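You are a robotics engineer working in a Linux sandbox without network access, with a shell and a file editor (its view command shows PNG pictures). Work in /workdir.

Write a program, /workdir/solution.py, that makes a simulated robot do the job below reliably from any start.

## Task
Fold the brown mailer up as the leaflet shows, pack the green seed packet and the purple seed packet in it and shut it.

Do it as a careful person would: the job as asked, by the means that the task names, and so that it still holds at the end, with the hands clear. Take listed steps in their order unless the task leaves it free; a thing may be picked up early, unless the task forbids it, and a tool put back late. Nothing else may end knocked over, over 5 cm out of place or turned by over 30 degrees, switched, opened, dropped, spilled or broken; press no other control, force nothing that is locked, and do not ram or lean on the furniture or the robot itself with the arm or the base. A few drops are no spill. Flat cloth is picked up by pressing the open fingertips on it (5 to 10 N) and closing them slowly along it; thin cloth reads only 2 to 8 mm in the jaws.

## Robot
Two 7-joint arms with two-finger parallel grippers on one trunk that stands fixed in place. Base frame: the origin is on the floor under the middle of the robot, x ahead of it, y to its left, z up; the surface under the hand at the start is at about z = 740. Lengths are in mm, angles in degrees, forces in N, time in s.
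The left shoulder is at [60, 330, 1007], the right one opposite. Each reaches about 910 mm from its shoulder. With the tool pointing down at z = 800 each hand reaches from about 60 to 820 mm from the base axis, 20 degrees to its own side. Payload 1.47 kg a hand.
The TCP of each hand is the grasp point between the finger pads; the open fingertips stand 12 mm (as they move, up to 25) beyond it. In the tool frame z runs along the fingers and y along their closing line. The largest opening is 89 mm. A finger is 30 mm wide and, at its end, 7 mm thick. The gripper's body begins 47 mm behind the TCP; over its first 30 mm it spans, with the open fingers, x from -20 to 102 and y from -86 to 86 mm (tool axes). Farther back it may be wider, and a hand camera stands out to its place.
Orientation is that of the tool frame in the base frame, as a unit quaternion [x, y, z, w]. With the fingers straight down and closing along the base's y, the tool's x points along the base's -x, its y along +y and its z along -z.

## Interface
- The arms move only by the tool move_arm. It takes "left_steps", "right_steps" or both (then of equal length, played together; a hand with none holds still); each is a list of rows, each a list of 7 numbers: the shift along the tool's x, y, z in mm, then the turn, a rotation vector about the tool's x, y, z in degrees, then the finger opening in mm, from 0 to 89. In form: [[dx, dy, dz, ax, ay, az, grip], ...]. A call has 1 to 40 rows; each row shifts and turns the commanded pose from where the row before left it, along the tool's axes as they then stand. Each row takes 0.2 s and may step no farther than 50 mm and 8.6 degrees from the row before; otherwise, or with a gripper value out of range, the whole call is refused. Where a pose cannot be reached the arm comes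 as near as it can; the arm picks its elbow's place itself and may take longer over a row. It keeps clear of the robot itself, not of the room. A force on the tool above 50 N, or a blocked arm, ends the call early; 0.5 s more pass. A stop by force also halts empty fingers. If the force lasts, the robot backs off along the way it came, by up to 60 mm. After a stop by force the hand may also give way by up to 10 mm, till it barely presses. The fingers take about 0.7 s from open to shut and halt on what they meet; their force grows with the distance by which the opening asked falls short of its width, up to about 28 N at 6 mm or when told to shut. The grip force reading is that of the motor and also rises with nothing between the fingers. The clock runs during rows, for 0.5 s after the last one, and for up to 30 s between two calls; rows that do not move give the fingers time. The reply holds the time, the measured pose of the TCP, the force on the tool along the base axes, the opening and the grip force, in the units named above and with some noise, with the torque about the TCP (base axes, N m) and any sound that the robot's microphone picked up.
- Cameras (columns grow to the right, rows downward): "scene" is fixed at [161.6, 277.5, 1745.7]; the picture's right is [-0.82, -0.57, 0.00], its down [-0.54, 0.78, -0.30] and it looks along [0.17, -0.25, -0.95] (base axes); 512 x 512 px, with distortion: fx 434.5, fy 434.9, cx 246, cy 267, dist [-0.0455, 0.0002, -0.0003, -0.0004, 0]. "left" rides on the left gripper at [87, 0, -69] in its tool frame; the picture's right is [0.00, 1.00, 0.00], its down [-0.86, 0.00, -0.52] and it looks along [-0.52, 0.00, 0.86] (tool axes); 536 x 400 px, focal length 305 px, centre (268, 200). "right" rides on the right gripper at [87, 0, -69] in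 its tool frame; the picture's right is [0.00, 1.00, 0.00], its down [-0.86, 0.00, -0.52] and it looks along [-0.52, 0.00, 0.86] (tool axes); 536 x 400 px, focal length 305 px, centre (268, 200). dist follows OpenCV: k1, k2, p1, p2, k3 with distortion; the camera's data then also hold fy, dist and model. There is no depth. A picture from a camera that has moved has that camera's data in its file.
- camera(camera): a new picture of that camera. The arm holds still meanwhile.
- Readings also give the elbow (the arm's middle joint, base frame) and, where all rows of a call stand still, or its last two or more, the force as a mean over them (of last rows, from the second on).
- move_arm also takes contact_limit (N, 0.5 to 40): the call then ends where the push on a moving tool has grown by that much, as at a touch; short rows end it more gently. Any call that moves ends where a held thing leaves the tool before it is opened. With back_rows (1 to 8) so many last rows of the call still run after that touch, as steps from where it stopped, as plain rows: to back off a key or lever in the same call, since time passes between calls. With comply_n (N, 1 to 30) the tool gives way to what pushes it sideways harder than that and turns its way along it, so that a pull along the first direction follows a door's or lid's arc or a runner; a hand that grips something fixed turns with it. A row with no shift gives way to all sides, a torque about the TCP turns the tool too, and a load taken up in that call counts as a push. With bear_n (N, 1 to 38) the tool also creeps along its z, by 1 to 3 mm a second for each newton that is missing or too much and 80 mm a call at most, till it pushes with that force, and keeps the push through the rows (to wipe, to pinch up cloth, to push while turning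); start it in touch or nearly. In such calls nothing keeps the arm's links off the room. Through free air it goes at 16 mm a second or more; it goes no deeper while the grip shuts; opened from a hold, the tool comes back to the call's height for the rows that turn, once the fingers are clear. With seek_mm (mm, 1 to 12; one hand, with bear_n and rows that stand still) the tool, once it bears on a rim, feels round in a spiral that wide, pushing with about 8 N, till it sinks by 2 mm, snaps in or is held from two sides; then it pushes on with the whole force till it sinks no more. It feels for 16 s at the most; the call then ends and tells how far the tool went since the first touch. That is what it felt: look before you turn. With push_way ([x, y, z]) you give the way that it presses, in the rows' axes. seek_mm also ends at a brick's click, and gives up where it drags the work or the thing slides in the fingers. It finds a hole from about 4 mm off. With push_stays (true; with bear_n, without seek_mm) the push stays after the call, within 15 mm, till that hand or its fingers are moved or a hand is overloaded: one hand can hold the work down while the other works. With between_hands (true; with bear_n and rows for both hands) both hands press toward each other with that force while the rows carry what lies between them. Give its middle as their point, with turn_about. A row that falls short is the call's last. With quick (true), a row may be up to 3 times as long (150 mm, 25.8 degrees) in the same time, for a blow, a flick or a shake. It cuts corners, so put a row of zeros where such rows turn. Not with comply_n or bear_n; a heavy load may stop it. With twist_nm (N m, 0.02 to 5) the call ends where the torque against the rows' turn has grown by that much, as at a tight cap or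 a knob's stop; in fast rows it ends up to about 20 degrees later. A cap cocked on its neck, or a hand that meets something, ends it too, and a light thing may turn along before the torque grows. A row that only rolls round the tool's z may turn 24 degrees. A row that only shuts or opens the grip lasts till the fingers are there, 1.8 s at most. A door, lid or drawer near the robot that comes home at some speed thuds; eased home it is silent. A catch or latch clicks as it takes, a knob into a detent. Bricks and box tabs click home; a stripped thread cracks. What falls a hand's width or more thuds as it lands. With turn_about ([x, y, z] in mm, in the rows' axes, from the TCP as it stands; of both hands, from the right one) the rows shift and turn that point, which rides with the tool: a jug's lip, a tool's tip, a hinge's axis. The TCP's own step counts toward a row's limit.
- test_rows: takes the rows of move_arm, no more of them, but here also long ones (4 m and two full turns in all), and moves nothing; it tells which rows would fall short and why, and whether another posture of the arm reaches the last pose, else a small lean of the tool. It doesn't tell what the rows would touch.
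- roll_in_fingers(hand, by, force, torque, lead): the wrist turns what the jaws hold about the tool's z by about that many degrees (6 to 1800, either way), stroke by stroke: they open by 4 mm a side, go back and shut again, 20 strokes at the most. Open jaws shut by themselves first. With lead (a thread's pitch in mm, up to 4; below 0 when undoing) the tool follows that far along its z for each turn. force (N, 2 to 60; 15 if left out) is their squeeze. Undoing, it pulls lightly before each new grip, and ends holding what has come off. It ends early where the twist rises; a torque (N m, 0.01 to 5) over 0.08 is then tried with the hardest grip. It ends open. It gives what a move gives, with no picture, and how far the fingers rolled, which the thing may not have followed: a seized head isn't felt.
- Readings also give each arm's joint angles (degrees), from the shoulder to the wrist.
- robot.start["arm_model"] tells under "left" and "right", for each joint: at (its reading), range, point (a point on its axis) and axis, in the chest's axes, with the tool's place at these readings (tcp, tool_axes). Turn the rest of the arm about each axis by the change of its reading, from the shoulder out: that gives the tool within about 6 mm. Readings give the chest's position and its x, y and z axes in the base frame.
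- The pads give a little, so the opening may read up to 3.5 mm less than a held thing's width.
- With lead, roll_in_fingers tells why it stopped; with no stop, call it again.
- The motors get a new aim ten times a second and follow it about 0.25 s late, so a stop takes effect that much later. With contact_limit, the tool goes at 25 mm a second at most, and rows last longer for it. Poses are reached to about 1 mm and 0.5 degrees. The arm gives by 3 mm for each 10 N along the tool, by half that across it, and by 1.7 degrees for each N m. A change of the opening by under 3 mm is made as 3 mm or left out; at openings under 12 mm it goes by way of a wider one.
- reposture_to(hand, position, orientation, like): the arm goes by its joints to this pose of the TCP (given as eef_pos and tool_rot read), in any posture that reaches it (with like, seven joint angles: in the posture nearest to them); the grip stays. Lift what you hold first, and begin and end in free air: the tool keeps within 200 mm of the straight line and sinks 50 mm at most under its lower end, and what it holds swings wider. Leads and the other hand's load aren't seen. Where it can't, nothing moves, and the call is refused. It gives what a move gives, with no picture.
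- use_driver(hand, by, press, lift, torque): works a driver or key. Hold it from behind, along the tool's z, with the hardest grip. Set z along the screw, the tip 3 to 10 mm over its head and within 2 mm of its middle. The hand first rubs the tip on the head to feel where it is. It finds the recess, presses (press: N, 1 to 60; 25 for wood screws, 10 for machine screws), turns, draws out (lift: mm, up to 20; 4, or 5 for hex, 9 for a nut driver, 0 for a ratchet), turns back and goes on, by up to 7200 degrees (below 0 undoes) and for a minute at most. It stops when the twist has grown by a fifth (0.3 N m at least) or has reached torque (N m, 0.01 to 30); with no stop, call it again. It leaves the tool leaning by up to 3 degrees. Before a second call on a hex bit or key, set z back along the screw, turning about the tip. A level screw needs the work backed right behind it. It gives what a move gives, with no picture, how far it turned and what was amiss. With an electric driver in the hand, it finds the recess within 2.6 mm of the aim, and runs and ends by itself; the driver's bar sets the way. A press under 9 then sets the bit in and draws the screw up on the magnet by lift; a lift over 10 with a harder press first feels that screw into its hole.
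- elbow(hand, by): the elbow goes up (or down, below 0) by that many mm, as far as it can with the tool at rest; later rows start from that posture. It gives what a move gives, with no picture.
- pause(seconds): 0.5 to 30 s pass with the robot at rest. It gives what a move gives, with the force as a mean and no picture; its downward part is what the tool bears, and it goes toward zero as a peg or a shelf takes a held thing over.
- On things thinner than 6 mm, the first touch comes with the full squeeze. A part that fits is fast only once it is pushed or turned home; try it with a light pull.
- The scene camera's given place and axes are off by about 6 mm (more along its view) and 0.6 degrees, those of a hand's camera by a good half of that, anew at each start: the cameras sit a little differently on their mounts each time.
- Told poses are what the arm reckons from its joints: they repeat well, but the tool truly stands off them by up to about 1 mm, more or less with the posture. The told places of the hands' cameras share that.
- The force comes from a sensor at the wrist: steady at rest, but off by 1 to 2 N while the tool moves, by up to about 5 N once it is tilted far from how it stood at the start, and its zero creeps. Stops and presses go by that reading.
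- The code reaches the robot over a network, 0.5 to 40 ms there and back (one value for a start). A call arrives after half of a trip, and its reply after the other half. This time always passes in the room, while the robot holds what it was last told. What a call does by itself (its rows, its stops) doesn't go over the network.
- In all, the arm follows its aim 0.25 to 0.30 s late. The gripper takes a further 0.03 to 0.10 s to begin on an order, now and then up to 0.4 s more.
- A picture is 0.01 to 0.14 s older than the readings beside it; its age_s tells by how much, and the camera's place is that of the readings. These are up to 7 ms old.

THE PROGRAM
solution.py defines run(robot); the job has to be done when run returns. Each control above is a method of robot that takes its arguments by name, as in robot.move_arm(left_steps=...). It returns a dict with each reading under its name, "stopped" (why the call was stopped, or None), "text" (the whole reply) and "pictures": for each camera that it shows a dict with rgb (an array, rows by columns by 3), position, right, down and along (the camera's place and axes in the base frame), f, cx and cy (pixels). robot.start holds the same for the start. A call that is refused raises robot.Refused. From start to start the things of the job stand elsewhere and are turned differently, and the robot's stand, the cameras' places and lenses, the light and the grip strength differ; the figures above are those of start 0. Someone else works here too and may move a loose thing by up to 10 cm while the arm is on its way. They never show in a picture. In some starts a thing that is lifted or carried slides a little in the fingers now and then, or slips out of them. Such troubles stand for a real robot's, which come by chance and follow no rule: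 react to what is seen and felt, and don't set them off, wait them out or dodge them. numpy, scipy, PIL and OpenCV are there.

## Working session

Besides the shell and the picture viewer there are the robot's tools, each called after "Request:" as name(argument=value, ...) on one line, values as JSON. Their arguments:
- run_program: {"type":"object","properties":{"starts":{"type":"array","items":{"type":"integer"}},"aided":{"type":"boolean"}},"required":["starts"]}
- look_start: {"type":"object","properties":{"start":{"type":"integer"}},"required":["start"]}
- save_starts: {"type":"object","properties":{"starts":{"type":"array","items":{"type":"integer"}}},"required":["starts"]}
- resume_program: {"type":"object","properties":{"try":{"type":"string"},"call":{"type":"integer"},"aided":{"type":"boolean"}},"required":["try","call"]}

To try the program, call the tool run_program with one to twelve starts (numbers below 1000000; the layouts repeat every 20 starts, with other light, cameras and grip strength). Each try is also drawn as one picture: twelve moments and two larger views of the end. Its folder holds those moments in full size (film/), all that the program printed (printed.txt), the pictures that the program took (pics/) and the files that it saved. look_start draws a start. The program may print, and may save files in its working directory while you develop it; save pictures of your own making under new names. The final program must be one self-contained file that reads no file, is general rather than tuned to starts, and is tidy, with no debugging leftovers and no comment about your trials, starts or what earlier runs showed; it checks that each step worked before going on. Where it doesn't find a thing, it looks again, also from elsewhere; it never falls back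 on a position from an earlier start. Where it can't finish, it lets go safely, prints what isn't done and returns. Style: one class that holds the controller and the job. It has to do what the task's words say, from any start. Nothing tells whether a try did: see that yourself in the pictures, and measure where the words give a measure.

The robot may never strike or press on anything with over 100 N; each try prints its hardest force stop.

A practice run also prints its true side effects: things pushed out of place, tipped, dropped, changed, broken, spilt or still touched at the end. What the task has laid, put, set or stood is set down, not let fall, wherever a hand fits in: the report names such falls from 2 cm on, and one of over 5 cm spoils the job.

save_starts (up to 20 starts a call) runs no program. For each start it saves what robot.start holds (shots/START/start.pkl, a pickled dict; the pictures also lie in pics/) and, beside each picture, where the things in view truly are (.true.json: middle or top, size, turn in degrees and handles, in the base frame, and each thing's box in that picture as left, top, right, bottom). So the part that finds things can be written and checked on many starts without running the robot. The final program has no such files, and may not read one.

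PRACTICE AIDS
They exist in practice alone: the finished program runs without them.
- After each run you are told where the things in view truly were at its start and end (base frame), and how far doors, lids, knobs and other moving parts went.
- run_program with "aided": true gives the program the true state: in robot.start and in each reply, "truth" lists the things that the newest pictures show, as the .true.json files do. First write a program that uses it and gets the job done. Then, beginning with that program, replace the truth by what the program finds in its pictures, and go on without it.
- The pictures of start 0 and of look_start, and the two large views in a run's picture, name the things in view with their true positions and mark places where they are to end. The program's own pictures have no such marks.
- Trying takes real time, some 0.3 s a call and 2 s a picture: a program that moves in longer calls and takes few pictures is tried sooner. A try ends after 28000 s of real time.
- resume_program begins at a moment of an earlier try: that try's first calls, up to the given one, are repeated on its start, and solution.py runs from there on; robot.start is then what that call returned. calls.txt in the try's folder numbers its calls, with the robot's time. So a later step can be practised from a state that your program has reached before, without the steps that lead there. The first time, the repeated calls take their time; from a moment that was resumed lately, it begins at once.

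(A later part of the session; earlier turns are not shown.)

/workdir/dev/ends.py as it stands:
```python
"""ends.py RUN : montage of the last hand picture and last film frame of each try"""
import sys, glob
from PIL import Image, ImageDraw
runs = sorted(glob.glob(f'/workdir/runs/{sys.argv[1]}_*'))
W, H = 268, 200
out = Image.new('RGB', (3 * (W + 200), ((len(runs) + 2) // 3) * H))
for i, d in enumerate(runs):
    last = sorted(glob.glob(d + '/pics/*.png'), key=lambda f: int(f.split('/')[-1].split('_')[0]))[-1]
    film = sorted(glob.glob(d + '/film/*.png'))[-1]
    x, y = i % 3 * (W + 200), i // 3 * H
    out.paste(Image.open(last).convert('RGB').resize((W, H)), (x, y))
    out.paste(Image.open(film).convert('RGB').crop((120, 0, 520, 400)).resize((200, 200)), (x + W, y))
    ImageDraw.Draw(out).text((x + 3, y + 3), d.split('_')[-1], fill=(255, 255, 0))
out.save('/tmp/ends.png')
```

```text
truly, at the start (base frame, mm): brown mailer middle [436.0, 16.0, 741.0], turned -103.0 degrees; seed packet middle [452.0, -254.0, 749.0], turned 145.0 degrees; brown mailer inside top [440.0, 15.0, 743.0], turned -103.0 degrees; seed packet middle [622.0, -222.0, 749.0], turned 75.0 degrees; drive brush middle [536.0, -373.0, 769.0], turned -90.0 degrees; short brush middle [520.0, -441.0, 769.0], turned -90.0 degrees; roller rest middle [520.0, -406.0, 747.0], turned -90.0 degrees; brown mailer left outer wall middle [461.0, 122.0, 741.0], turned to -0.0 degrees (shut 90.0, open 0.0); brown mailer left back ear middle [534.0, 92.0, 741.0], turned to 0.0 degrees (shut 90.0, open 0.0); brown mailer left wall top middle [468.0, 155.0, 741.0], turned to -0.0 degrees (shut 90.0, open 0.0); brown mailer left front ear middle [382.0, 128.0, 741.0], turned to -0.0 degrees (shut 90.0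, open 0.0); brown mailer back wall middle [513.0, -2.0, 741.0], turned to -0.0 degrees (shut 90.0, open 0.0); brown mailer front wall middle [359.0, 34.0, 741.0], turned to 0.0 degrees (shut 90.0, open 0.0); brown mailer left inner wall middle [476.0, 188.0, 741.0], turned to -0.0 degrees (shut 90.0, open 0.0); brown mailer left lid wing middle [609.0, 67.0, 741.0], turned to 0.0 degrees (shut 90.0, open 0.0); brown mailer right inner wall middle [396.0, -155.0, 741.0], turned to -0.0 degrees (shut 90.0, open 0.0)
truly, at the end (base frame, mm): bearing keeper middle [357.0, -556.0, 758.0], turned 0.0 degrees; short slat middle [495.0, 413.0, 770.0], turned 0.0 degrees; divider middle [495.0, 311.0, 789.0], turned 0.0 degrees; short slat middle [495.0, 447.0, 770.0], turned 0.0 degrees; short slat middle [495.0, 379.0, 770.0], turned 0.0 degrees; bearing keeper middle [409.0, -556.0, 758.0], turned 0.0 degrees; short slat middle [495.0, 345.0, 770.0], turned 0.0 degrees; short brush middle [520.0, -441.0, 769.0], turned -90.0 degrees; drive brush middle [536.0, -373.0, 769.0], turned -90.0 degrees; short slat holder middle [495.0, 379.0, 750.0], turned -90.0 degrees; roller rest middle [520.0, -406.0, 747.0], turned -90.0 degrees; splash guard middle [416.0, -690.0, 790.0], turned -90.0 degrees; fittings board middle [385.0, -668.0, 752.0], turned -90.0 degrees; brusher frame middle [557.0, -593.0, 791.0], turned -90.0 degrees
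truly, parts that move: brown mailer left outer wall turns from 90 (shut) to 0 (open) degrees: -0 at the start, -0 to 90.5 on the way, 89.6 at the end; brown mailer left back ear turns from 90 (shut) to 0 (open) degrees: 0 at the start, -27.8 to 156.1 on the way, 89.4 at the end; brown mailer left wall top turns from 90 (shut) to 0 (open) degrees: -0 at the start, -0 to 99.6 on the way, 92.6 at the end; brown mailer left front ear turns from 90 (shut) to 0 (open) degrees: -0 at the start, -50.8 to 162.8 on the way, 89.4 at the end; brown mailer back wall turns from 90 (shut) to 0 (open) degrees: -0 at the start, -0 to 148.1 on the way, 90.9 at the end; brown mailer front wall turns from 90 (shut) to 0 (open) degrees: 0 at the start, 0 to 152.6 on the way, 89.4 at the end; brown mailer left inner wall turns from 90 (shut) to 0 (open) degrees: -0 at the start, -0 to 108.4 on the way, 86.8 at the end; brown mailer left lid wing turns from 90 (shut) to 0 (open) degrees: 0 at the start, 0 to 165 on the way, 95.5 at the end
The mailer is packed and shut.

start 1193: the program ran to its end; ended at 1138 s after 692 calls; force stops 0; side effects: none; picture: runs/102_start1193/film.png
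truly, at the start (base frame, mm): brown mailer middle [366.0, 72.0, 741.0], turned -80.0 degrees; seed packet middle [300.0, -214.0, 749.0], turned -75.0 degrees; brown mailer inside top [370.0, 73.0, 743.0], turned -80.0 degrees; seed packet middle [564.0, -177.0, 749.0], turned -65.0 degrees; drive brush middle [436.0, -373.0, 769.0], turned -90.0 degrees; brown mailer back wall middle [445.0, 86.0, 741.0], turned to -0.0 degrees (shut 90.0, open 0.0); brown mailer left back ear middle [425.0, 181.0, 741.0], turned to 0.0 degrees (shut 90.0, open 0.0); brown mailer lid middle [521.0, 100.0, 741.0], turned to -0.0 degrees (shut 90.0, open 0.0); brown mailer left lid wing middle [505.0, 188.0, 741.0], turned to 0.0 degrees (shut 90.0, open 0.0); short brush middle [420.0, -441.0, 769.0], turned -90.0 degrees; roller rest middle [420.0, -406.0, 747.0], turned -90.0 degrees; brown mailer left outer wall middle [346.0, 179.0, 741.0], turned to -0.0 degrees (shut 90.0, open 0.0); brown mailer right back ear middle [460.0, -9.0, 741.0], turned to 0.0 degrees (shut 90.0, open 0.0); divider middle [395.0, 311.0, 789.0], turned 0.0 degrees; brown mailer right lid wing middle [537.0, 13.0, 741.0], turned to 0.0 degrees (shut 90.0, open 0.0); brown mailer tuck flap middle [594.0, 114.0, 741.0], turned to -0.0 degrees (shut 90.0, open 0.0)
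truly, at the end (base frame, mm): brown mailer middle [506.0, 25.0, 741.0], turned -90.0 degrees; corner post middle [315.0, 526.0, 801.0], turned -180.0 degrees; short slat middle [395.0, 413.0, 770.0], turned 0.0 degrees; short slat middle [395.0, 447.0, 770.0], turned 0.0 degrees; divider middle [395.0, 311.0, 789.0], turned 0.0 degrees; short slat middle [395.0, 379.0, 770.0], turned 0.0 degrees; short brush middle [420.0, -441.0, 769.0], turned -90.0 degrees; short slat middle [395.0, 345.0, 770.0], turned 0.0 degrees; drive brush middle [436.0, -373.0, 769.0], turned -90.0 degrees; short slat holder middle [395.0, 379.0, 750.0], turned -90.0 degrees; bearing keeper middle [309.0, -556.0, 758.0], turned 0.0 degrees; roller rest middle [420.0, -406.0, 747.0], turned -90.0 degrees; bearing keeper middle [257.0, -556.0, 758.0], turned 0.0 degrees; brusher frame middle [457.0, -593.0, 791.0], turned -90.0 degrees; post holder middle [287.0, 607.0, 749.0], turned -90.0 degrees; splash guard middle [316.0, -690.0, 790.0], turned -90.0 degrees
truly, parts that move: brown mailer back wall turns from 90 (shut) to 0 (open) degrees: -0 at the start, -0 to 146.1 on the way, 91 at the end; brown mailer left back ear turns from 90 (shut) to 0 (open) degrees: 0 at the start, -22.8 to 155.6 on the way, 89.4 at the end; brown mailer lid turns from 90 (shut) to 0 (open) degrees: -0 at the start, -86.4 to 91.1 on the way, 91.1 at the end; brown mailer left lid wing turns from 90 (shut) to 0 (open) degrees: 0 at the start, 0 to 163.7 on the way, 95.5 at the end; brown mailer left outer wall turns from 90 (shut) to 0 (open) degrees: -0 at the start, -0 to 90.5 on the way, 89.5 at the end; brown mailer right back ear turns from 90 (shut) to 0 (open) degrees: 0 at the start, -22.8 to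 159.2 on the way, 89.9 at the end; brown mailer right lid wing turns from 90 (shut) to 0 (open) degrees: 0 at the start, 0 to 164 on the way, 95.4 at the end; brown mailer tuck flap turns from 90 (shut) to 0 (open) degrees: -0 at the start, -1.1 to 117 on the way, 88.5 at the end
The mailer is packed and shut.

start 1215: the program ran to its end; ended at 1219 s after 765 calls; force stops 0; side effects: none; picture: runs/102_start1215/film.png
truly, at the start (base frame, mm): brown mailer middle [470.0, 44.0, 741.0], turned -29.0 degrees; seed packet middle [634.0, -220.0, 749.0], turned 38.0 degrees; brown mailer inside top [472.0, 48.0, 743.0], turned -29.0 degrees; seed packet middle [344.0, -164.0, 749.0], turned 121.0 degrees; drive brush middle [486.0, -373.0, 769.0], turned -90.0 degrees; short brush middle [470.0, -441.0, 769.0], turned -90.0 degrees; brown mailer back wall middle [509.0, 114.0, 741.0], turned to -0.0 degrees (shut 90.0, open 0.0); brown mailer left back ear middle [424.0, 159.0, 741.0], turned to 0.0 degrees (shut 90.0, open 0.0); roller rest middle [470.0, -406.0, 747.0], turned -90.0 degrees; brown mailer left outer wall middle [375.0, 97.0, 741.0], turned to -0.0 degrees (shut 90.0, open 0.0); brown mailer left wall top middle [345.0, 114.0, 741.0], turned to -0.0 degrees (shut 90.0, open 0.0); brown mailer lid middle [547.0, 182.0, 741.0], turned to -0.0 degrees (shut 90.0, open 0.0); brown mailer left lid wing middle [469.0, 225.0, 741.0], turned to 0.0 degrees (shut 90.0, open 0.0); brown mailer front wall middle [431.0, -25.0, 741.0], turned to 0.0 degrees (shut 90.0, open 0.0); brown mailer left front ear middle [348.0, 23.0, 741.0], turned to -0.0 degrees (shut 90.0, open 0.0); brown mailer left inner wall middle [316.0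, 130.0, 741.0], turned to -0.0 degrees (shut 90.0, open 0.0)
truly, at the end (base frame, mm): brown mailer middle [552.0, -37.0, 741.0], turned -101.0 degrees; seed packet middle [551.0, -34.0, 752.0], turned -101.0 degrees; brown mailer inside top [555.0, -38.0, 743.0], turned -101.0 degrees; seed packet middle [553.0, -34.0, 770.0], turned -101.0 degrees; short slat middle [445.0, 413.0, 770.0], turned 0.0 degrees; short slat middle [445.0, 447.0, 770.0], turned 0.0 degrees; divider middle [445.0, 311.0, 789.0], turned 0.0 degrees; short slat middle [445.0, 379.0, 770.0], turned 0.0 degrees; short slat middle [445.0, 345.0, 770.0], turned 0.0 degrees; short brush middle [470.0, -441.0, 769.0], turned -90.0 degrees; drive brush middle [486.0, -373.0, 769.0], turned -90.0 degrees; bearing keeper middle [307.0, -556.0, 758.0], turned 0.0 degrees; bearing keeper middle [359.0, -556.0, 758.0], turned 0.0 degrees; short slat holder middle [445.0, 379.0, 750.0], turned -90.0 degrees; roller rest middle [470.0, -406.0, 747.0], turned -90.0 degrees; splash guard middle [366.0, -690.0, 790.0], turned -90.0 degrees
truly, parts that move: brown mailer back wall turns from 90 (shut) to 0 (open) degrees: -0 at the start, -0 to 148.2 on the way, 91.1 at the end; brown mailer left back ear turns from 90 (shut) to 0 (open) degrees: 0 at the start, -27.8 to 155.5 on the way, 89.8 at the end; brown mailer left outer wall turns from 90 (shut) to 0 (open) degrees: -0 at the start, -0 to 90.5 on the way, 89.6 at the end; brown mailer left wall top turns from 90 (shut) to 0 (open) degrees: -0 at the start, -0 to 99.2 on the way, 92.4 at the end; brown mailer lid turns from 90 (shut) to 0 (open) degrees: -0 at the start, -84.3 to 91.5 on the way, 91.5 at the end; brown mailer left lid wing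 turns from 90 (shut) to 0 (open) degrees: 0 at the start, 0 to 160.3 on the way, 93 at the end; brown mailer front wall turns from 90 (shut) to 0 (open) degrees: 0 at the start, 0 to 148.2 on the way, 89.3 at the end; brown mailer left front ear turns from 90 (shut) to 0 (open) degrees: -0 at the start, -33.6 to 167 on the way, 90 at the end
The mailer is packed and shut.

start 1236: the program ran to its end; ended at 1278 s after 802 calls; force stops 0; side effects: none; picture: runs/102_start1236/film.png
truly, at the start (base frame, mm): brown mailer middle [494.0, 169.0, 741.0], turned -93.0 degrees; seed packet middle [372.0, -124.0, 749.0], turned -171.0 degrees; brown mailer inside top [498.0, 169.0, 743.0], turned -93.0 degrees; seed packet middle [583.0, -93.0, 749.0], turned 162.0 degrees; brown mailer left wall top middle [501.0, 312.0, 741.0], turned to -0.0 degrees (shut 90.0, open 0.0); brown mailer left outer wall middle [499.0, 278.0, 741.0], turned to -0.0 degrees (shut 90.0, open 0.0); brown mailer left inner wall middle [502.0, 345.0, 741.0], turned to -0.0 degrees (shut 90.0, open 0.0); divider middle [495.0, 461.0, 789.0], turned 0.0 degrees; brown mailer left front ear middle [420.0, 269.0, 741.0], turned to -0.0 degrees (shut 90.0, open 0.0); brown mailer left back ear middle [576.0, 261.0, 741.0], turned to 0.0 degrees (shut 90.0, open 0.0); short slat middle [495.0, 495.0, 770.0], turned 0.0 degrees; brown mailer front wall middle [415.0, 173.0, 741.0], turned to 0.0 degrees (shut 90.0, open 0.0); drive brush middle [536.0, -223.0, 769.0], turned -90.0 degrees; brown mailer back wall middle [573.0, 165.0, 741.0], turned to -0.0 degrees (shut 90.0, open 0.0); brown mailer left lid wing middle [655.0, 250.0, 741.0], turned to 0.0 degrees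 (shut 90.0, open 0.0); short slat middle [495.0, 529.0, 770.0], turned 0.0 degrees
truly, at the end (base frame, mm): brown mailer middle [554.0, 115.0, 741.0], turned -79.0 degrees; bearing keeper middle [357.0, -406.0, 758.0], turned 0.0 degrees; splash guard middle [416.0, -540.0, 790.0], turned -90.0 degrees; bearing keeper middle [409.0, -406.0, 758.0], turned 0.0 degrees; divider middle [495.0, 461.0, 789.0], turned 0.0 degrees; fittings board middle [385.0, -518.0, 752.0], turned -90.0 degrees; short slat middle [495.0, 563.0, 770.0], turned 0.0 degrees; short brush middle [520.0, -291.0, 769.0], turned -90.0 degrees; brusher frame middle [557.0, -443.0, 791.0], turned -90.0 degrees; short slat holder middle [495.0, 529.0, 750.0], turned -90.0 degrees; short slat middle [495.0, 597.0, 770.0], turned 0.0 degrees; drive brush middle [536.0, -223.0, 769.0], turned -90.0 degrees; brown mailer left wall top middle [539.0, 189.0, 802.0], turned to 92.5 degrees (shut 90.0, open 0.0); roller rest middle [520.0, -256.0, 747.0], turned -90.0 degrees; brown mailer left outer wall middle [539.0, 192.0, 772.0], turned to 89.6 degrees (shut 90.0, open 0.0); brown mailer left inner wall middle [540.0, 185.0, 773.0], turned to 86.9 degrees (shut 90.0, open 0.0)
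truly, parts that move: brown mailer left wall top turns from 90 (shut) to 0 (open) degrees: -0 at the start, -0 to 99.6 on the way, 92.5 at the end; brown mailer left outer wall turns from 90 (shut) to 0 (open) degrees: -0 at the start, -0 to 90.5 on the way, 89.6 at the end; brown mailer left inner wall turns from 90 (shut) to 0 (open) degrees: -0 at the start, -0.1 to 108.8 on the way, 86.9 at the end; brown mailer left front ear turns from 90 (shut) to 0 (open) degrees: -0 at the start, -29.9 to 165.8 on the way, 89.4 at the end; brown mailer left back ear turns from 90 (shut) to 0 (open) degrees: 0 at the start, -27.8 to 155.9 on the way, 89.4 at the end; brown mailer front wall turns from 90 (shut) to 0 (open) degrees: 0 at the start, 0 to 147.4 on the way, 89.3 at the end; brown mailer back wall turns from 90 (shut) to 0 (open) degrees: -0 at the start, -0 to 148 on the way, 91 at the end; brown mailer left lid wing turns from 90 (shut) to 0 (open) degrees: 0 at the start, 0 to 164.4 on the way, 95.8 at the end
fold the first side: the right hand finds no free way
The mailer is packed and shut.

start 1257: the program ran to its end; ended at 1256 s after 798 calls; force stops 0; side effects: none; picture: runs/102_start1257/film.png
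truly, at the start (base frame, mm): brown mailer middle [439.0, 147.0, 742.0], turned -30.0 degrees; seed packet middle [397.0, -29.0, 749.0], turned -14.0 degrees; brown mailer inside top [441.0, 150.0, 743.0], turned -30.0 degrees; seed packet middle [516.0, -104.0, 749.0], turned 104.0 degrees; brown mailer right front ear middle [483.0, 31.0, 742.0], turned to -0.0 degrees (shut 90.0, open 0.0); drive brush middle [536.0, -273.0, 769.0], turned -90.0 degrees; brown mailer right inner wall middle [591.0, 60.0, 742.0], turned to 0.0 degrees (shut 90.0, open 0.0); brown mailer left back ear middle [394.0, 262.0, 742.0], turned to 0.0 degrees (shut 90.0, open 0.0); brown mailer right wall top middle [563.0, 76.0, 742.0], turned to 0.0 degrees (shut 90.0, open 0.0); brown mailer right outer wall middle [533.0, 93.0, 742.0], turned to 0.0 degrees (shut 90.0, open 0.0); brown mailer left outer wall middle [344.0, 201.0, 742.0], turned to 0.0 degrees (shut 90.0, open 0.0); brown mailer back wall middle [478.0, 216.0, 742.0], turned to 0.0 degrees (shut 90.0, open 0.0); brown mailer front wall middle [399.0, 78.0, 742.0], turned to 0.0 degrees (shut 90.0, open 0.0); brown mailer left wall top middle [315.0, 218.0, 742.0], turned to -0.0 degrees (shut 90.0, open 0.0); brown mailer left lid wing middle [439.0, 328.0, 742.0], turned to -0.0 degrees (shut 90.0, open 0.0); divider middle [495.0, 411.0, 789.0], turned 0.0 degrees
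truly, at the end (base frame, mm): brown mailer middle [540.0, 87.0, 741.0], turned -79.0 degrees; bearing keeper middle [357.0, -456.0, 758.0], turned 0.0 degrees; bearing keeper middle [409.0, -456.0, 758.0], turned 0.0 degrees; divider middle [495.0, 411.0, 789.0], turned 0.0 degrees; splash guard middle [416.0, -590.0, 790.0], turned -90.0 degrees; short slat middle [495.0, 445.0, 770.0], turned 0.0 degrees; short slat middle [495.0, 479.0, 770.0], turned 0.0 degrees; short slat middle [495.0, 513.0, 770.0], turned 0.0 degrees; fittings board middle [385.0, -568.0, 752.0], turned -90.0 degrees; short slat middle [495.0, 547.0, 770.0], turned 0.0 degrees; short slat holder middle [495.0, 479.0, 750.0], turned -90.0 degrees; drive brush middle [536.0, -273.0, 769.0], turned -90.0 degrees; brown mailer left wall top middle [526.0, 161.0, 802.0], turned to 92.3 degrees (shut 90.0, open 0.0); brown mailer left outer wall middle [525.0, 164.0, 772.0], turned to 89.6 degrees (shut 90.0, open 0.0); brown mailer left inner wall middle [526.0, 157.0, 773.0], turned to 87.0 degrees (shut 90.0, open 0.0); brown mailer left lid wing middle [529.0, 151.0, 778.0], turned to 95.7 degrees (shut 90.0, open 0.0)
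truly, parts that move: brown mailer right front ear turns from 90 (shut) to 0 (open) degrees: -0 at the start, -48.7 to 158 on the way, 89.4 at the end; brown mailer right inner wall turns from 90 (shut) to 0 (open) degrees: 0 at the start, 0 to 110.2 on the way, 86 at the end; brown mailer left back ear turns from 90 (shut) to 0 (open) degrees: 0 at the start, -26.4 to 158.4 on the way, 89.4 at the end; brown mailer right wall top turns from 90 (shut) to 0 (open) degrees: 0 at the start, -0.7 to 99.4 on the way, 93.3 at the end; brown mailer right outer wall turns from 90 (shut) to 0 (open) degrees: 0 at the start, -0.1 to 90.5 on the way, 89.6 at the end; brown mailer left outer wall turns from 90 (shut) to 0 (open) degrees: 0 at the start, 0 to 90.5 on the way, 89.6 at the end; brown mailer back wall turns from 90 (shut) to 0 (open) degrees: 0 at the start, 0 to 147.3 on the way, 91 at the end; brown mailer front wall turns from 90 (shut) to 0 (open) degrees: 0 at the start, 0 to 152 on the way, 89.3 at the end
pack the purple packet: the fingers missed the purple packet
The mailer is packed and shut.

start 1279: the program ran to its end; ended at 1131 s after 693 calls; force stops 0; side effects: none; picture: runs/102_start1279/film.png
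truly, at the start (base frame, mm): brown mailer middle [499.0, 180.0, 741.0], turned -48.0 degrees; seed packet middle [348.0, -120.0, 749.0], turned -13.0 degrees; brown mailer inside top [502.0, 183.0, 743.0], turned -48.0 degrees; seed packet middle [525.0, -46.0, 749.0], turned -79.0 degrees; brown mailer left front ear middle [376.0, 200.0, 741.0], turned to -0.0 degrees (shut 90.0, open 0.0); brown mailer left outer wall middle [426.0, 261.0, 741.0], turned to -0.0 degrees (shut 90.0, open 0.0); brown mailer left wall top middle [403.0, 286.0, 741.0], turned to -0.0 degrees (shut 90.0, open 0.0); brown mailer left inner wall middle [381.0, 311.0, 741.0], turned to -0.0 degrees (shut 90.0, open 0.0); brown mailer front wall middle [440.0, 127.0, 741.0], turned to 0.0 degrees (shut 90.0, open 0.0); drive brush middle [536.0, -173.0, 769.0], turned -90.0 degrees; brown mailer left back ear middle [493.0, 304.0, 741.0], turned to 0.0 degrees (shut 90.0, open 0.0); brown mailer back wall middle [558.0, 233.0, 741.0], turned to -0.0 degrees (shut 90.0, open 0.0); brown mailer right front ear middle [505.0, 56.0, 741.0], turned to -0.0 degrees (shut 90.0, open 0.0); short brush middle [520.0, -241.0, 769.0], turned -90.0 degrees; roller rest middle [520.0, -206.0, 747.0], turned -90.0 degrees; brown mailer left lid wing middle [556.0, 351.0, 741.0], turned to 0.0 degrees (shut 90.0, open 0.0)
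truly, at the end (base frame, mm): brown mailer middle [552.0, 116.0, 741.0], turned -80.0 degrees; splash guard middle [416.0, -490.0, 790.0], turned -90.0 degrees; bearing keeper middle [357.0, -356.0, 758.0], turned 0.0 degrees; bearing keeper middle [409.0, -356.0, 758.0], turned 0.0 degrees; fittings board middle [385.0, -468.0, 752.0], turned -90.0 degrees; divider middle [495.0, 511.0, 789.0], turned 0.0 degrees; short slat middle [495.0, 545.0, 770.0], turned 0.0 degrees; short slat middle [495.0, 579.0, 770.0], turned 0.0 degrees; brusher frame middle [557.0, -393.0, 791.0], turned -90.0 degrees; short slat middle [495.0, 613.0, 770.0], turned 0.0 degrees; short slat holder middle [495.0, 579.0, 750.0], turned -90.0 degrees; short brush middle [520.0, -241.0, 769.0], turned -90.0 degrees; brown mailer left wall top middle [539.0, 190.0, 802.0], turned to 91.2 degrees (shut 90.0, open 0.0); short slat middle [495.0, 647.0, 770.0], turned 0.0 degrees; brown mailer left outer wall middle [539.0, 193.0, 772.0], turned to 89.5 degrees (shut 90.0, open 0.0); brown mailer left inner wall middle [540.0, 186.0, 773.0], turned to 88.1 degrees (shut 90.0, open 0.0)
truly, parts that move: brown mailer left front ear turns from 90 (shut) to 0 (open) degrees: -0 at the start, -50 to 162.4 on the way, 89.4 at the end; brown mailer left outer wall turns from 90 (shut) to 0 (open) degrees: -0 at the start, -0 to 90.5 on the way, 89.5 at the end; brown mailer left wall top turns from 90 (shut) to 0 (open) degrees: -0 at the start, -0 to 99.4 on the way, 91.2 at the end; brown mailer left inner wall turns from 90 (shut) to 0 (open) degrees: -0 at the start, -0 to 110 on the way, 88.1 at the end; brown mailer front wall turns from 90 (shut) to 0 (open) degrees: 0 at the start, 0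 to 152.3 on the way, 89.3 at the end; brown mailer left back ear turns from 90 (shut) to 0 (open) degrees: 0 at the start, -27.8 to 157.9 on the way, 89.4 at the end; brown mailer back wall turns from 90 (shut) to 0 (open) degrees: -0 at the start, -0.1 to 148.1 on the way, 91 at the end; brown mailer right front ear turns from 90 (shut) to 0 (open) degrees: -0 at the start, -50 to 161.7 on the way, 89.6 at the end
The mailer is packed and shut.

start 1300: the program ran to its end; ended at 1127 s after 699 calls; force stops 0; side effects: none; picture: runs/102_start1300/film.png
truly, at the start (base frame, mm): brown mailer middle [304.0, 152.0, 741.0], turned -91.0 degrees; seed packet middle [263.0, -120.0, 749.0], turned 107.0 degrees; brown mailer inside top [308.0, 152.0, 743.0], turned -91.0 degrees; seed packet middle [455.0, -80.0, 749.0], turned -162.0 degrees; drive brush middle [436.0, -173.0, 769.0], turned -90.0 degrees; brown mailer left lid wing middle [463.0, 239.0, 741.0], turned to 0.0 degrees (shut 90.0, open 0.0); short brush middle [420.0, -241.0, 769.0], turned -90.0 degrees; divider middle [395.0, 511.0, 789.0], turned 0.0 degrees; roller rest middle [420.0, -206.0, 747.0], turned -90.0 degrees; brown mailer right lid wing middle [460.0, 60.0, 741.0], turned to 0.0 degrees (shut 90.0, open 0.0); brown mailer left back ear middle [384.0, 247.0, 741.0], turned to 0.0 degrees (shut 90.0, open 0.0); brown mailer right back ear middle [380.0, 55.0, 741.0], turned to 0.0 degrees (shut 90.0, open 0.0); brown mailer right inner wall middle [301.0, -23.0, 741.0], turned to -0.0 degrees (shut 90.0, open 0.0); brown mailer right wall top middle [302.0, 10.0, 741.0], turned to -0.0 degrees (shut 90.0, open 0.0); brown mailer left inner wall middle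 [307.0, 328.0, 741.0], turned to -0.0 degrees (shut 90.0, open 0.0); brown mailer left wall top middle [307.0, 295.0, 741.0], turned to -0.0 degrees (shut 90.0, open 0.0)
truly, at the end (base frame, mm): brown mailer middle [433.0, 99.0, 741.0], turned -81.0 degrees; seed packet middle [435.0, 99.0, 752.0], turned -81.0 degrees; brown mailer inside top [437.0, 100.0, 743.0], turned -81.0 degrees; seed packet middle [435.0, 99.0, 770.0], turned -81.0 degrees; splash guard middle [316.0, -490.0, 790.0], turned -90.0 degrees; bearing keeper middle [309.0, -356.0, 758.0], turned 0.0 degrees; bearing keeper middle [257.0, -356.0, 758.0], turned 0.0 degrees; brusher frame middle [457.0, -393.0, 791.0], turned -90.0 degrees; fittings board middle [285.0, -468.0, 752.0], turned -90.0 degrees; short slat middle [395.0, 545.0, 770.0], turned 0.0 degrees; short slat middle [395.0, 579.0, 770.0], turned 0.0 degrees; short brush middle [420.0, -241.0, 769.0], turned -90.0 degrees; short slat middle [395.0, 613.0, 770.0], turned 0.0 degrees; short slat holder middle [395.0, 579.0, 750.0], turned -90.0 degrees; brown mailer left wall top middle [422.0, 173.0, 802.0], turned to 93.1 degrees (shut 90.0, open 0.0); brown mailer left outer wall middle [421.0, 177.0, 772.0], turned to 89.6 degrees (shut 90.0, open 0.0)
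truly, parts that move: brown mailer left lid wing turns from 90 (shut) to 0 (open) degrees: 0 at the start, 0 to 164.4 on the way, 95.6 at the end; brown mailer right lid wing turns from 90 (shut) to 0 (open) degrees: 0 at the start, 0 to 162.6 on the way, 94.2 at the end; brown mailer left back ear turns from 90 (shut) to 0 (open) degrees: 0 at the start, -25.2 to 161.1 on the way, 90 at the end; brown mailer right back ear turns from 90 (shut) to 0 (open) degrees: 0 at the start, -25.2 to 153 on the way, 89.4 at the end; brown mailer right inner wall turns from 90 (shut) to 0 (open) degrees: -0 at the start, -0.1 to 110.7 on the way, 87 at the end; brown mailer right wall top turns from 90 (shut) to 0 (open) degrees: -0 at the start, -0 to 99.1 on the way, 92.3 at the end; brown mailer left inner wall turns from 90 (shut) to 0 (open) degrees: -0 at the start, -0 to 111.4 on the way, 86.2 at the end; brown mailer left wall top turns from 90 (shut) to 0 (open) degrees: -0 at the start, -0.6 to 99.4 on the way, 93.1 at the end
pack the green packet: the fingers met something at the green packet
The mailer is packed and shut.

start 1322: the program ran to its end; ended at 1207 s after 752 calls; force stops 0; side effects: none; picture: runs/102_start1322/film.png
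truly, at the start (base frame, mm): brown mailer middle [457.0, 101.0, 741.0], turned -64.0 degrees; seed packet middle [386.0, -119.0, 749.0], turned -129.0 degrees; brown mailer inside top [460.0, 102.0, 743.0], turned -64.0 degrees; seed packet middle [605.0, -161.0, 749.0], turned 127.0 degrees; brown mailer left outer wall middle [409.0, 199.0, 741.0], turned to -0.0 degrees (shut 90.0, open 0.0); brown mailer left wall top middle [395.0, 229.0, 741.0], turned to -0.0 degrees (shut 90.0, open 0.0); drive brush middle [536.0, -273.0, 769.0], turned -90.0 degrees; brown mailer left back ear middle [485.0, 221.0, 741.0], turned to 0.0 degrees (shut 90.0, open 0.0); brown mailer left front ear middle [345.0, 154.0, 741.0], turned to -0.0 degrees (shut 90.0, open 0.0); brown mailer left inner wall middle [380.0, 259.0, 741.0], turned to -0.0 degrees (shut 90.0, open 0.0); brown mailer right front ear middle [428.0, -20.0, 741.0], turned to -0.0 degrees (shut 90.0, open 0.0); brown mailer right inner wall middle [533.0, -58.0, 741.0], turned to -0.0 degrees (shut 90.0, open 0.0); brown mailer back wall middle [528.0, 135.0, 741.0], turned to -0.0 degrees (shut 90.0, open 0.0); brown mailer right wall top middle [518.0, -28.0, 741.0], turned to -0.0 degrees (shut 90.0, open 0.0); brown mailer front wall middle [385.0, 66.0, 741.0], turned to 0.0 degrees (shut 90.0, open 0.0); brown mailer right outer wall middle [504.0, 2.0, 741.0], turned to -0.0 degrees (shut 90.0, open 0.0)
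truly, at the end (base frame, mm): brown mailer middle [493.0, 23.0, 741.0], turned -79.0 degrees; seed packet middle [496.0, 25.0, 752.0], turned 101.0 degrees; brown mailer inside top [496.0, 24.0, 743.0], turned -79.0 degrees; seed packet middle [496.0, 26.0, 770.0], turned -78.0 degrees; bearing keeper middle [357.0, -456.0, 758.0], turned 0.0 degrees; bearing keeper middle [409.0, -456.0, 758.0], turned 0.0 degrees; divider middle [495.0, 411.0, 789.0], turned 0.0 degrees; splash guard middle [416.0, -590.0, 790.0], turned -90.0 degrees; short slat middle [495.0, 445.0, 770.0], turned 0.0 degrees; corner post middle [415.0, 626.0, 801.0], turned -180.0 degrees; short slat middle [495.0, 479.0, 770.0], turned 0.0 degrees; short slat middle [495.0, 513.0, 770.0], turned 0.0 degrees; fittings board middle [385.0, -568.0, 752.0], turned -90.0 degrees; short slat middle [495.0, 547.0, 770.0], turned 0.0 degrees; short brush middle [520.0, -341.0, 769.0], turned -90.0 degrees; short slat holder middle [495.0, 479.0, 750.0], turned -90.0 degrees
truly, parts that move: brown mailer left outer wall turns from 90 (shut) to 0 (open) degrees: -0 at the start, -0 to 90.5 on the way, 89.6 at the end; brown mailer left wall top turns from 90 (shut) to 0 (open) degrees: -0 at the start, -0 to 99.5 on the way, 93 at the end; brown mailer left back ear turns from 90 (shut) to 0 (open) degrees: 0 at the start, -21.7 to 156.3 on the way, 89.4 at the end; brown mailer left front ear turns from 90 (shut) to 0 (open) degrees: -0 at the start, -53.2 to 166.1 on the way, 89.8 at the end; brown mailer left inner wall turns from 90 (shut) to 0 (open) degrees: -0 at the start, -0.1 to 110.4 on the way, 86.3 at the end; brown mailer right front ear turns from 90 (shut) to 0 (open) degrees: -0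 at the start, -53.2 to 160.5 on the way, 89.4 at the end; brown mailer right inner wall turns from 90 (shut) to 0 (open) degrees: -0 at the start, -0 to 100.8 on the way, 86.7 at the end; brown mailer back wall turns from 90 (shut) to 0 (open) degrees: -0 at the start, -0 to 145.7 on the way, 91 at the end
The mailer is packed and shut.

start 1352: the program ran to its end; ended at 1341 s after 838 calls; force stops 0; side effects: none; picture: runs/102_start1352/film.png
truly, at the start (base frame, mm): brown mailer middle [486.0, 199.0, 741.0], turned -120.0 degrees; seed packet middle [462.0, -54.0, 749.0], turned 60.0 degrees; brown mailer inside top [489.0, 197.0, 743.0], turned -120.0 degrees; seed packet middle [583.0, -117.0, 749.0], turned 165.0 degrees; drive brush middle [536.0, -223.0, 769.0], turned -90.0 degrees; divider middle [495.0, 461.0, 789.0], turned 0.0 degrees; brown mailer left front ear middle [467.0, 322.0, 741.0], turned to -0.0 degrees (shut 90.0, open 0.0); brown mailer front wall middle [417.0, 239.0, 741.0], turned to 0.0 degrees (shut 90.0, open 0.0); short brush middle [520.0, -291.0, 769.0], turned -90.0 degrees; brown mailer right inner wall middle [397.0, 47.0, 741.0], turned to -0.0 degrees (shut 90.0, open 0.0); roller rest middle [520.0, -256.0, 747.0], turned -90.0 degrees; brown mailer left outer wall middle [541.0, 293.0, 741.0], turned to -0.0 degrees (shut 90.0, open 0.0); brown mailer right wall top middle [414.0, 76.0, 741.0], turned to -0.0 degrees (shut 90.0, open 0.0); brown mailer left wall top middle [558.0, 322.0, 741.0], turned to -0.0 degrees (shut 90.0, open 0.0); short slat middle [495.0, 495.0, 770.0], turned 0.0 degrees; brown mailer right back ear middle [504.0, 77.0, 741.0], turned to 0.0 degrees (shut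 90.0, open 0.0)
truly, at the end (base frame, mm): brown mailer middle [541.0, 102.0, 741.0], turned -80.0 degrees; bearing keeper middle [357.0, -406.0, 758.0], turned 0.0 degrees; splash guard middle [416.0, -540.0, 790.0], turned -90.0 degrees; bearing keeper middle [409.0, -406.0, 758.0], turned 0.0 degrees; divider middle [495.0, 461.0, 789.0], turned 0.0 degrees; fittings board middle [385.0, -518.0, 752.0], turned -90.0 degrees; short slat middle [495.0, 529.0, 770.0], turned 0.0 degrees; short slat middle [495.0, 563.0, 770.0], turned 0.0 degrees; short brush middle [520.0, -291.0, 769.0], turned -90.0 degrees; brusher frame middle [557.0, -443.0, 791.0], turned -90.0 degrees; corner post middle [415.0, 676.0, 801.0], turned -180.0 degrees; short slat holder middle [495.0, 529.0, 750.0], turned -90.0 degrees; short slat middle [495.0, 597.0, 770.0], turned 0.0 degrees; drive brush middle [536.0, -223.0, 769.0], turned -90.0 degrees; roller rest middle [520.0, -256.0, 747.0], turned -90.0 degrees; brown mailer left wall top middle [528.0, 177.0, 802.0], turned to 92.3 degrees (shut 90.0, open 0.0)
truly, parts that move: brown mailer left front ear turns from 90 (shut) to 0 (open) degrees: -0 at the start, -38.4 to 164.7 on the way, 89.4 at the end; brown mailer front wall turns from 90 (shut) to 0 (open) degrees: 0 at the start, 0 to 149.4 on the way, 89.3 at the end; brown mailer right inner wall turns from 90 (shut) to 0 (open) degrees: -0 at the start, -0 to 111.5 on the way, 86.5 at the end; brown mailer left outer wall turns from 90 (shut) to 0 (open) degrees: -0 at the start, -0 to 90.5 on the way, 89.6 at the end; brown mailer right wall top turns from 90 (shut) to 0 (open) degrees: -0 at the start, -0.7 to 99.3 on the way, 92.9 at the end; brown mailer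 left wall top turns from 90 (shut) to 0 (open) degrees: -0 at the start, -0 to 99.4 on the way, 92.3 at the end; brown mailer right back ear turns from 90 (shut) to 0 (open) degrees: 0 at the start, -27.8 to 158 on the way, 89.9 at the end; brown mailer right lid wing turns from 90 (shut) to 0 (open) degrees: 0 at the start, -0.2 to 162.4 on the way, 94.8 at the end
The mailer is packed and shut.
```

```bash
cd /workdir && cp solution.py /tmp/sol_102.py && rm -rf /tmp/src_102 && cp -r src /tmp/src_102 && cmp solution.py runs/102_start1101/solution.py && python dev/ends.py 102 && python dev/packs.py 102
```

```text
(no output)
```

View /tmp/ends.png

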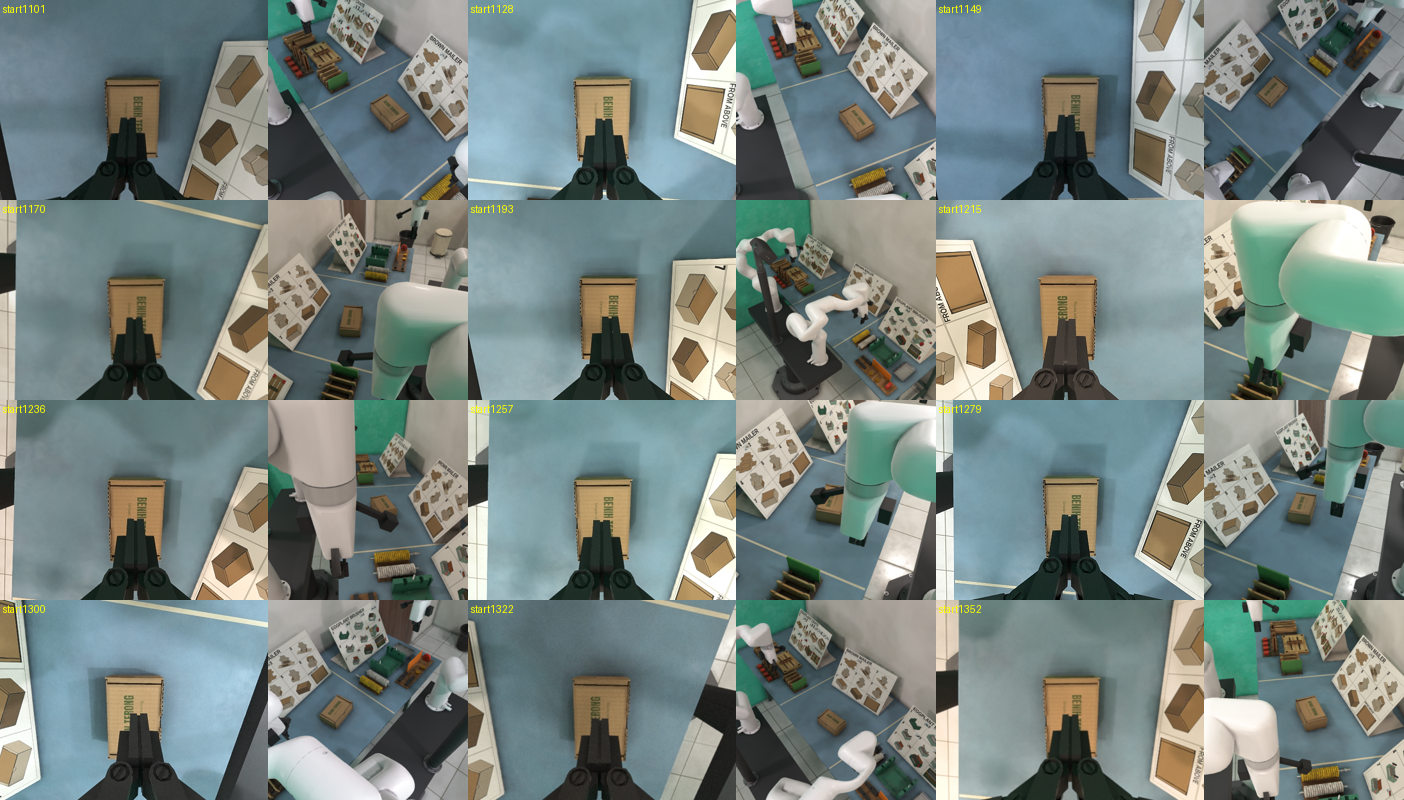

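View /tmp/packs.png

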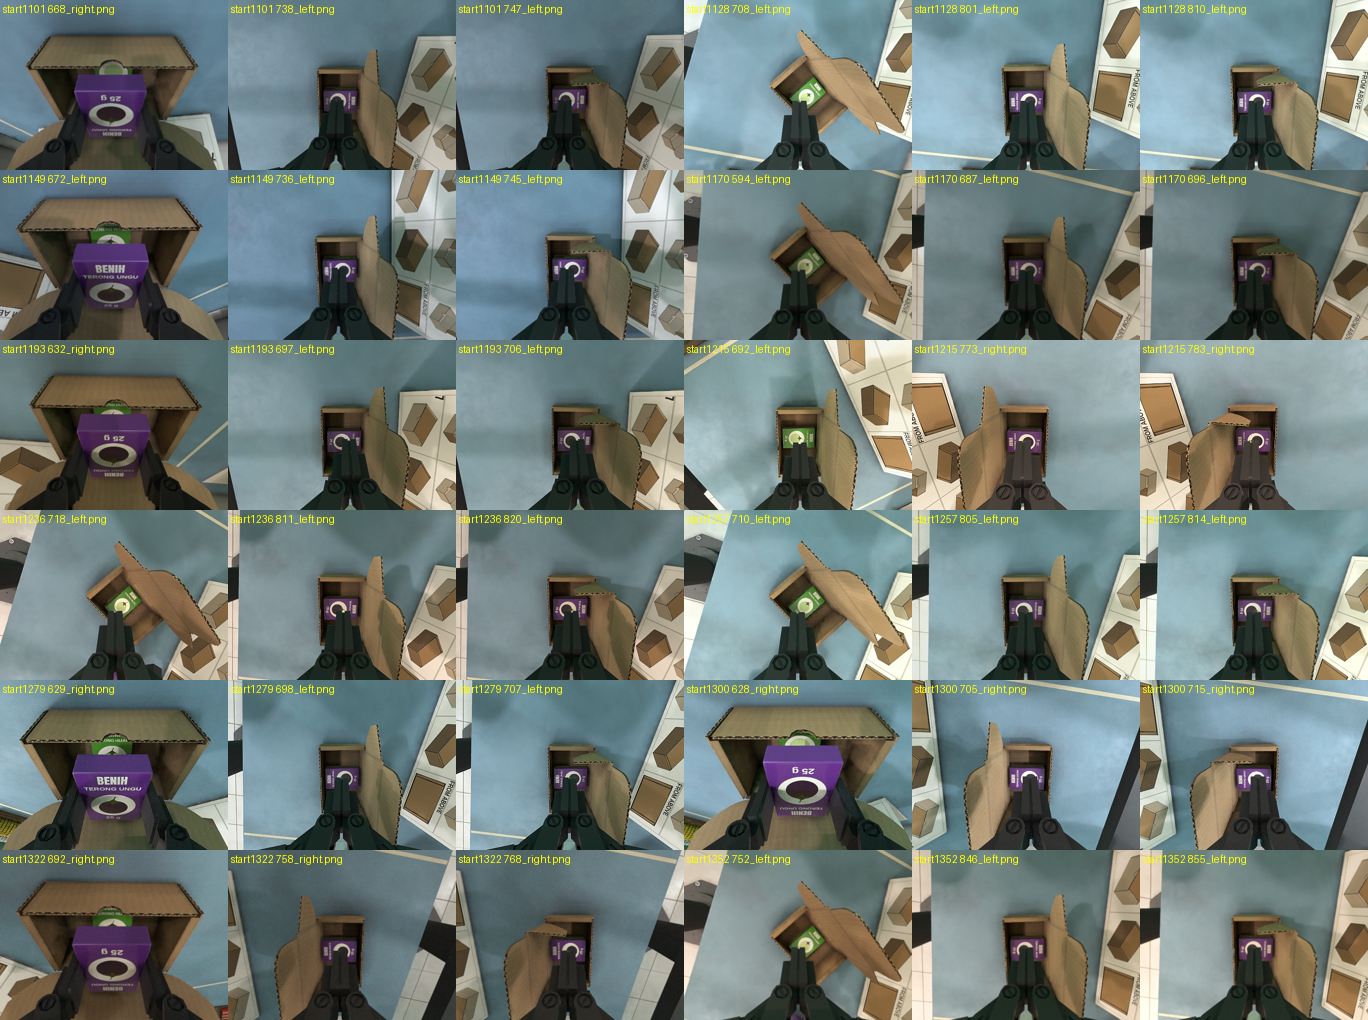

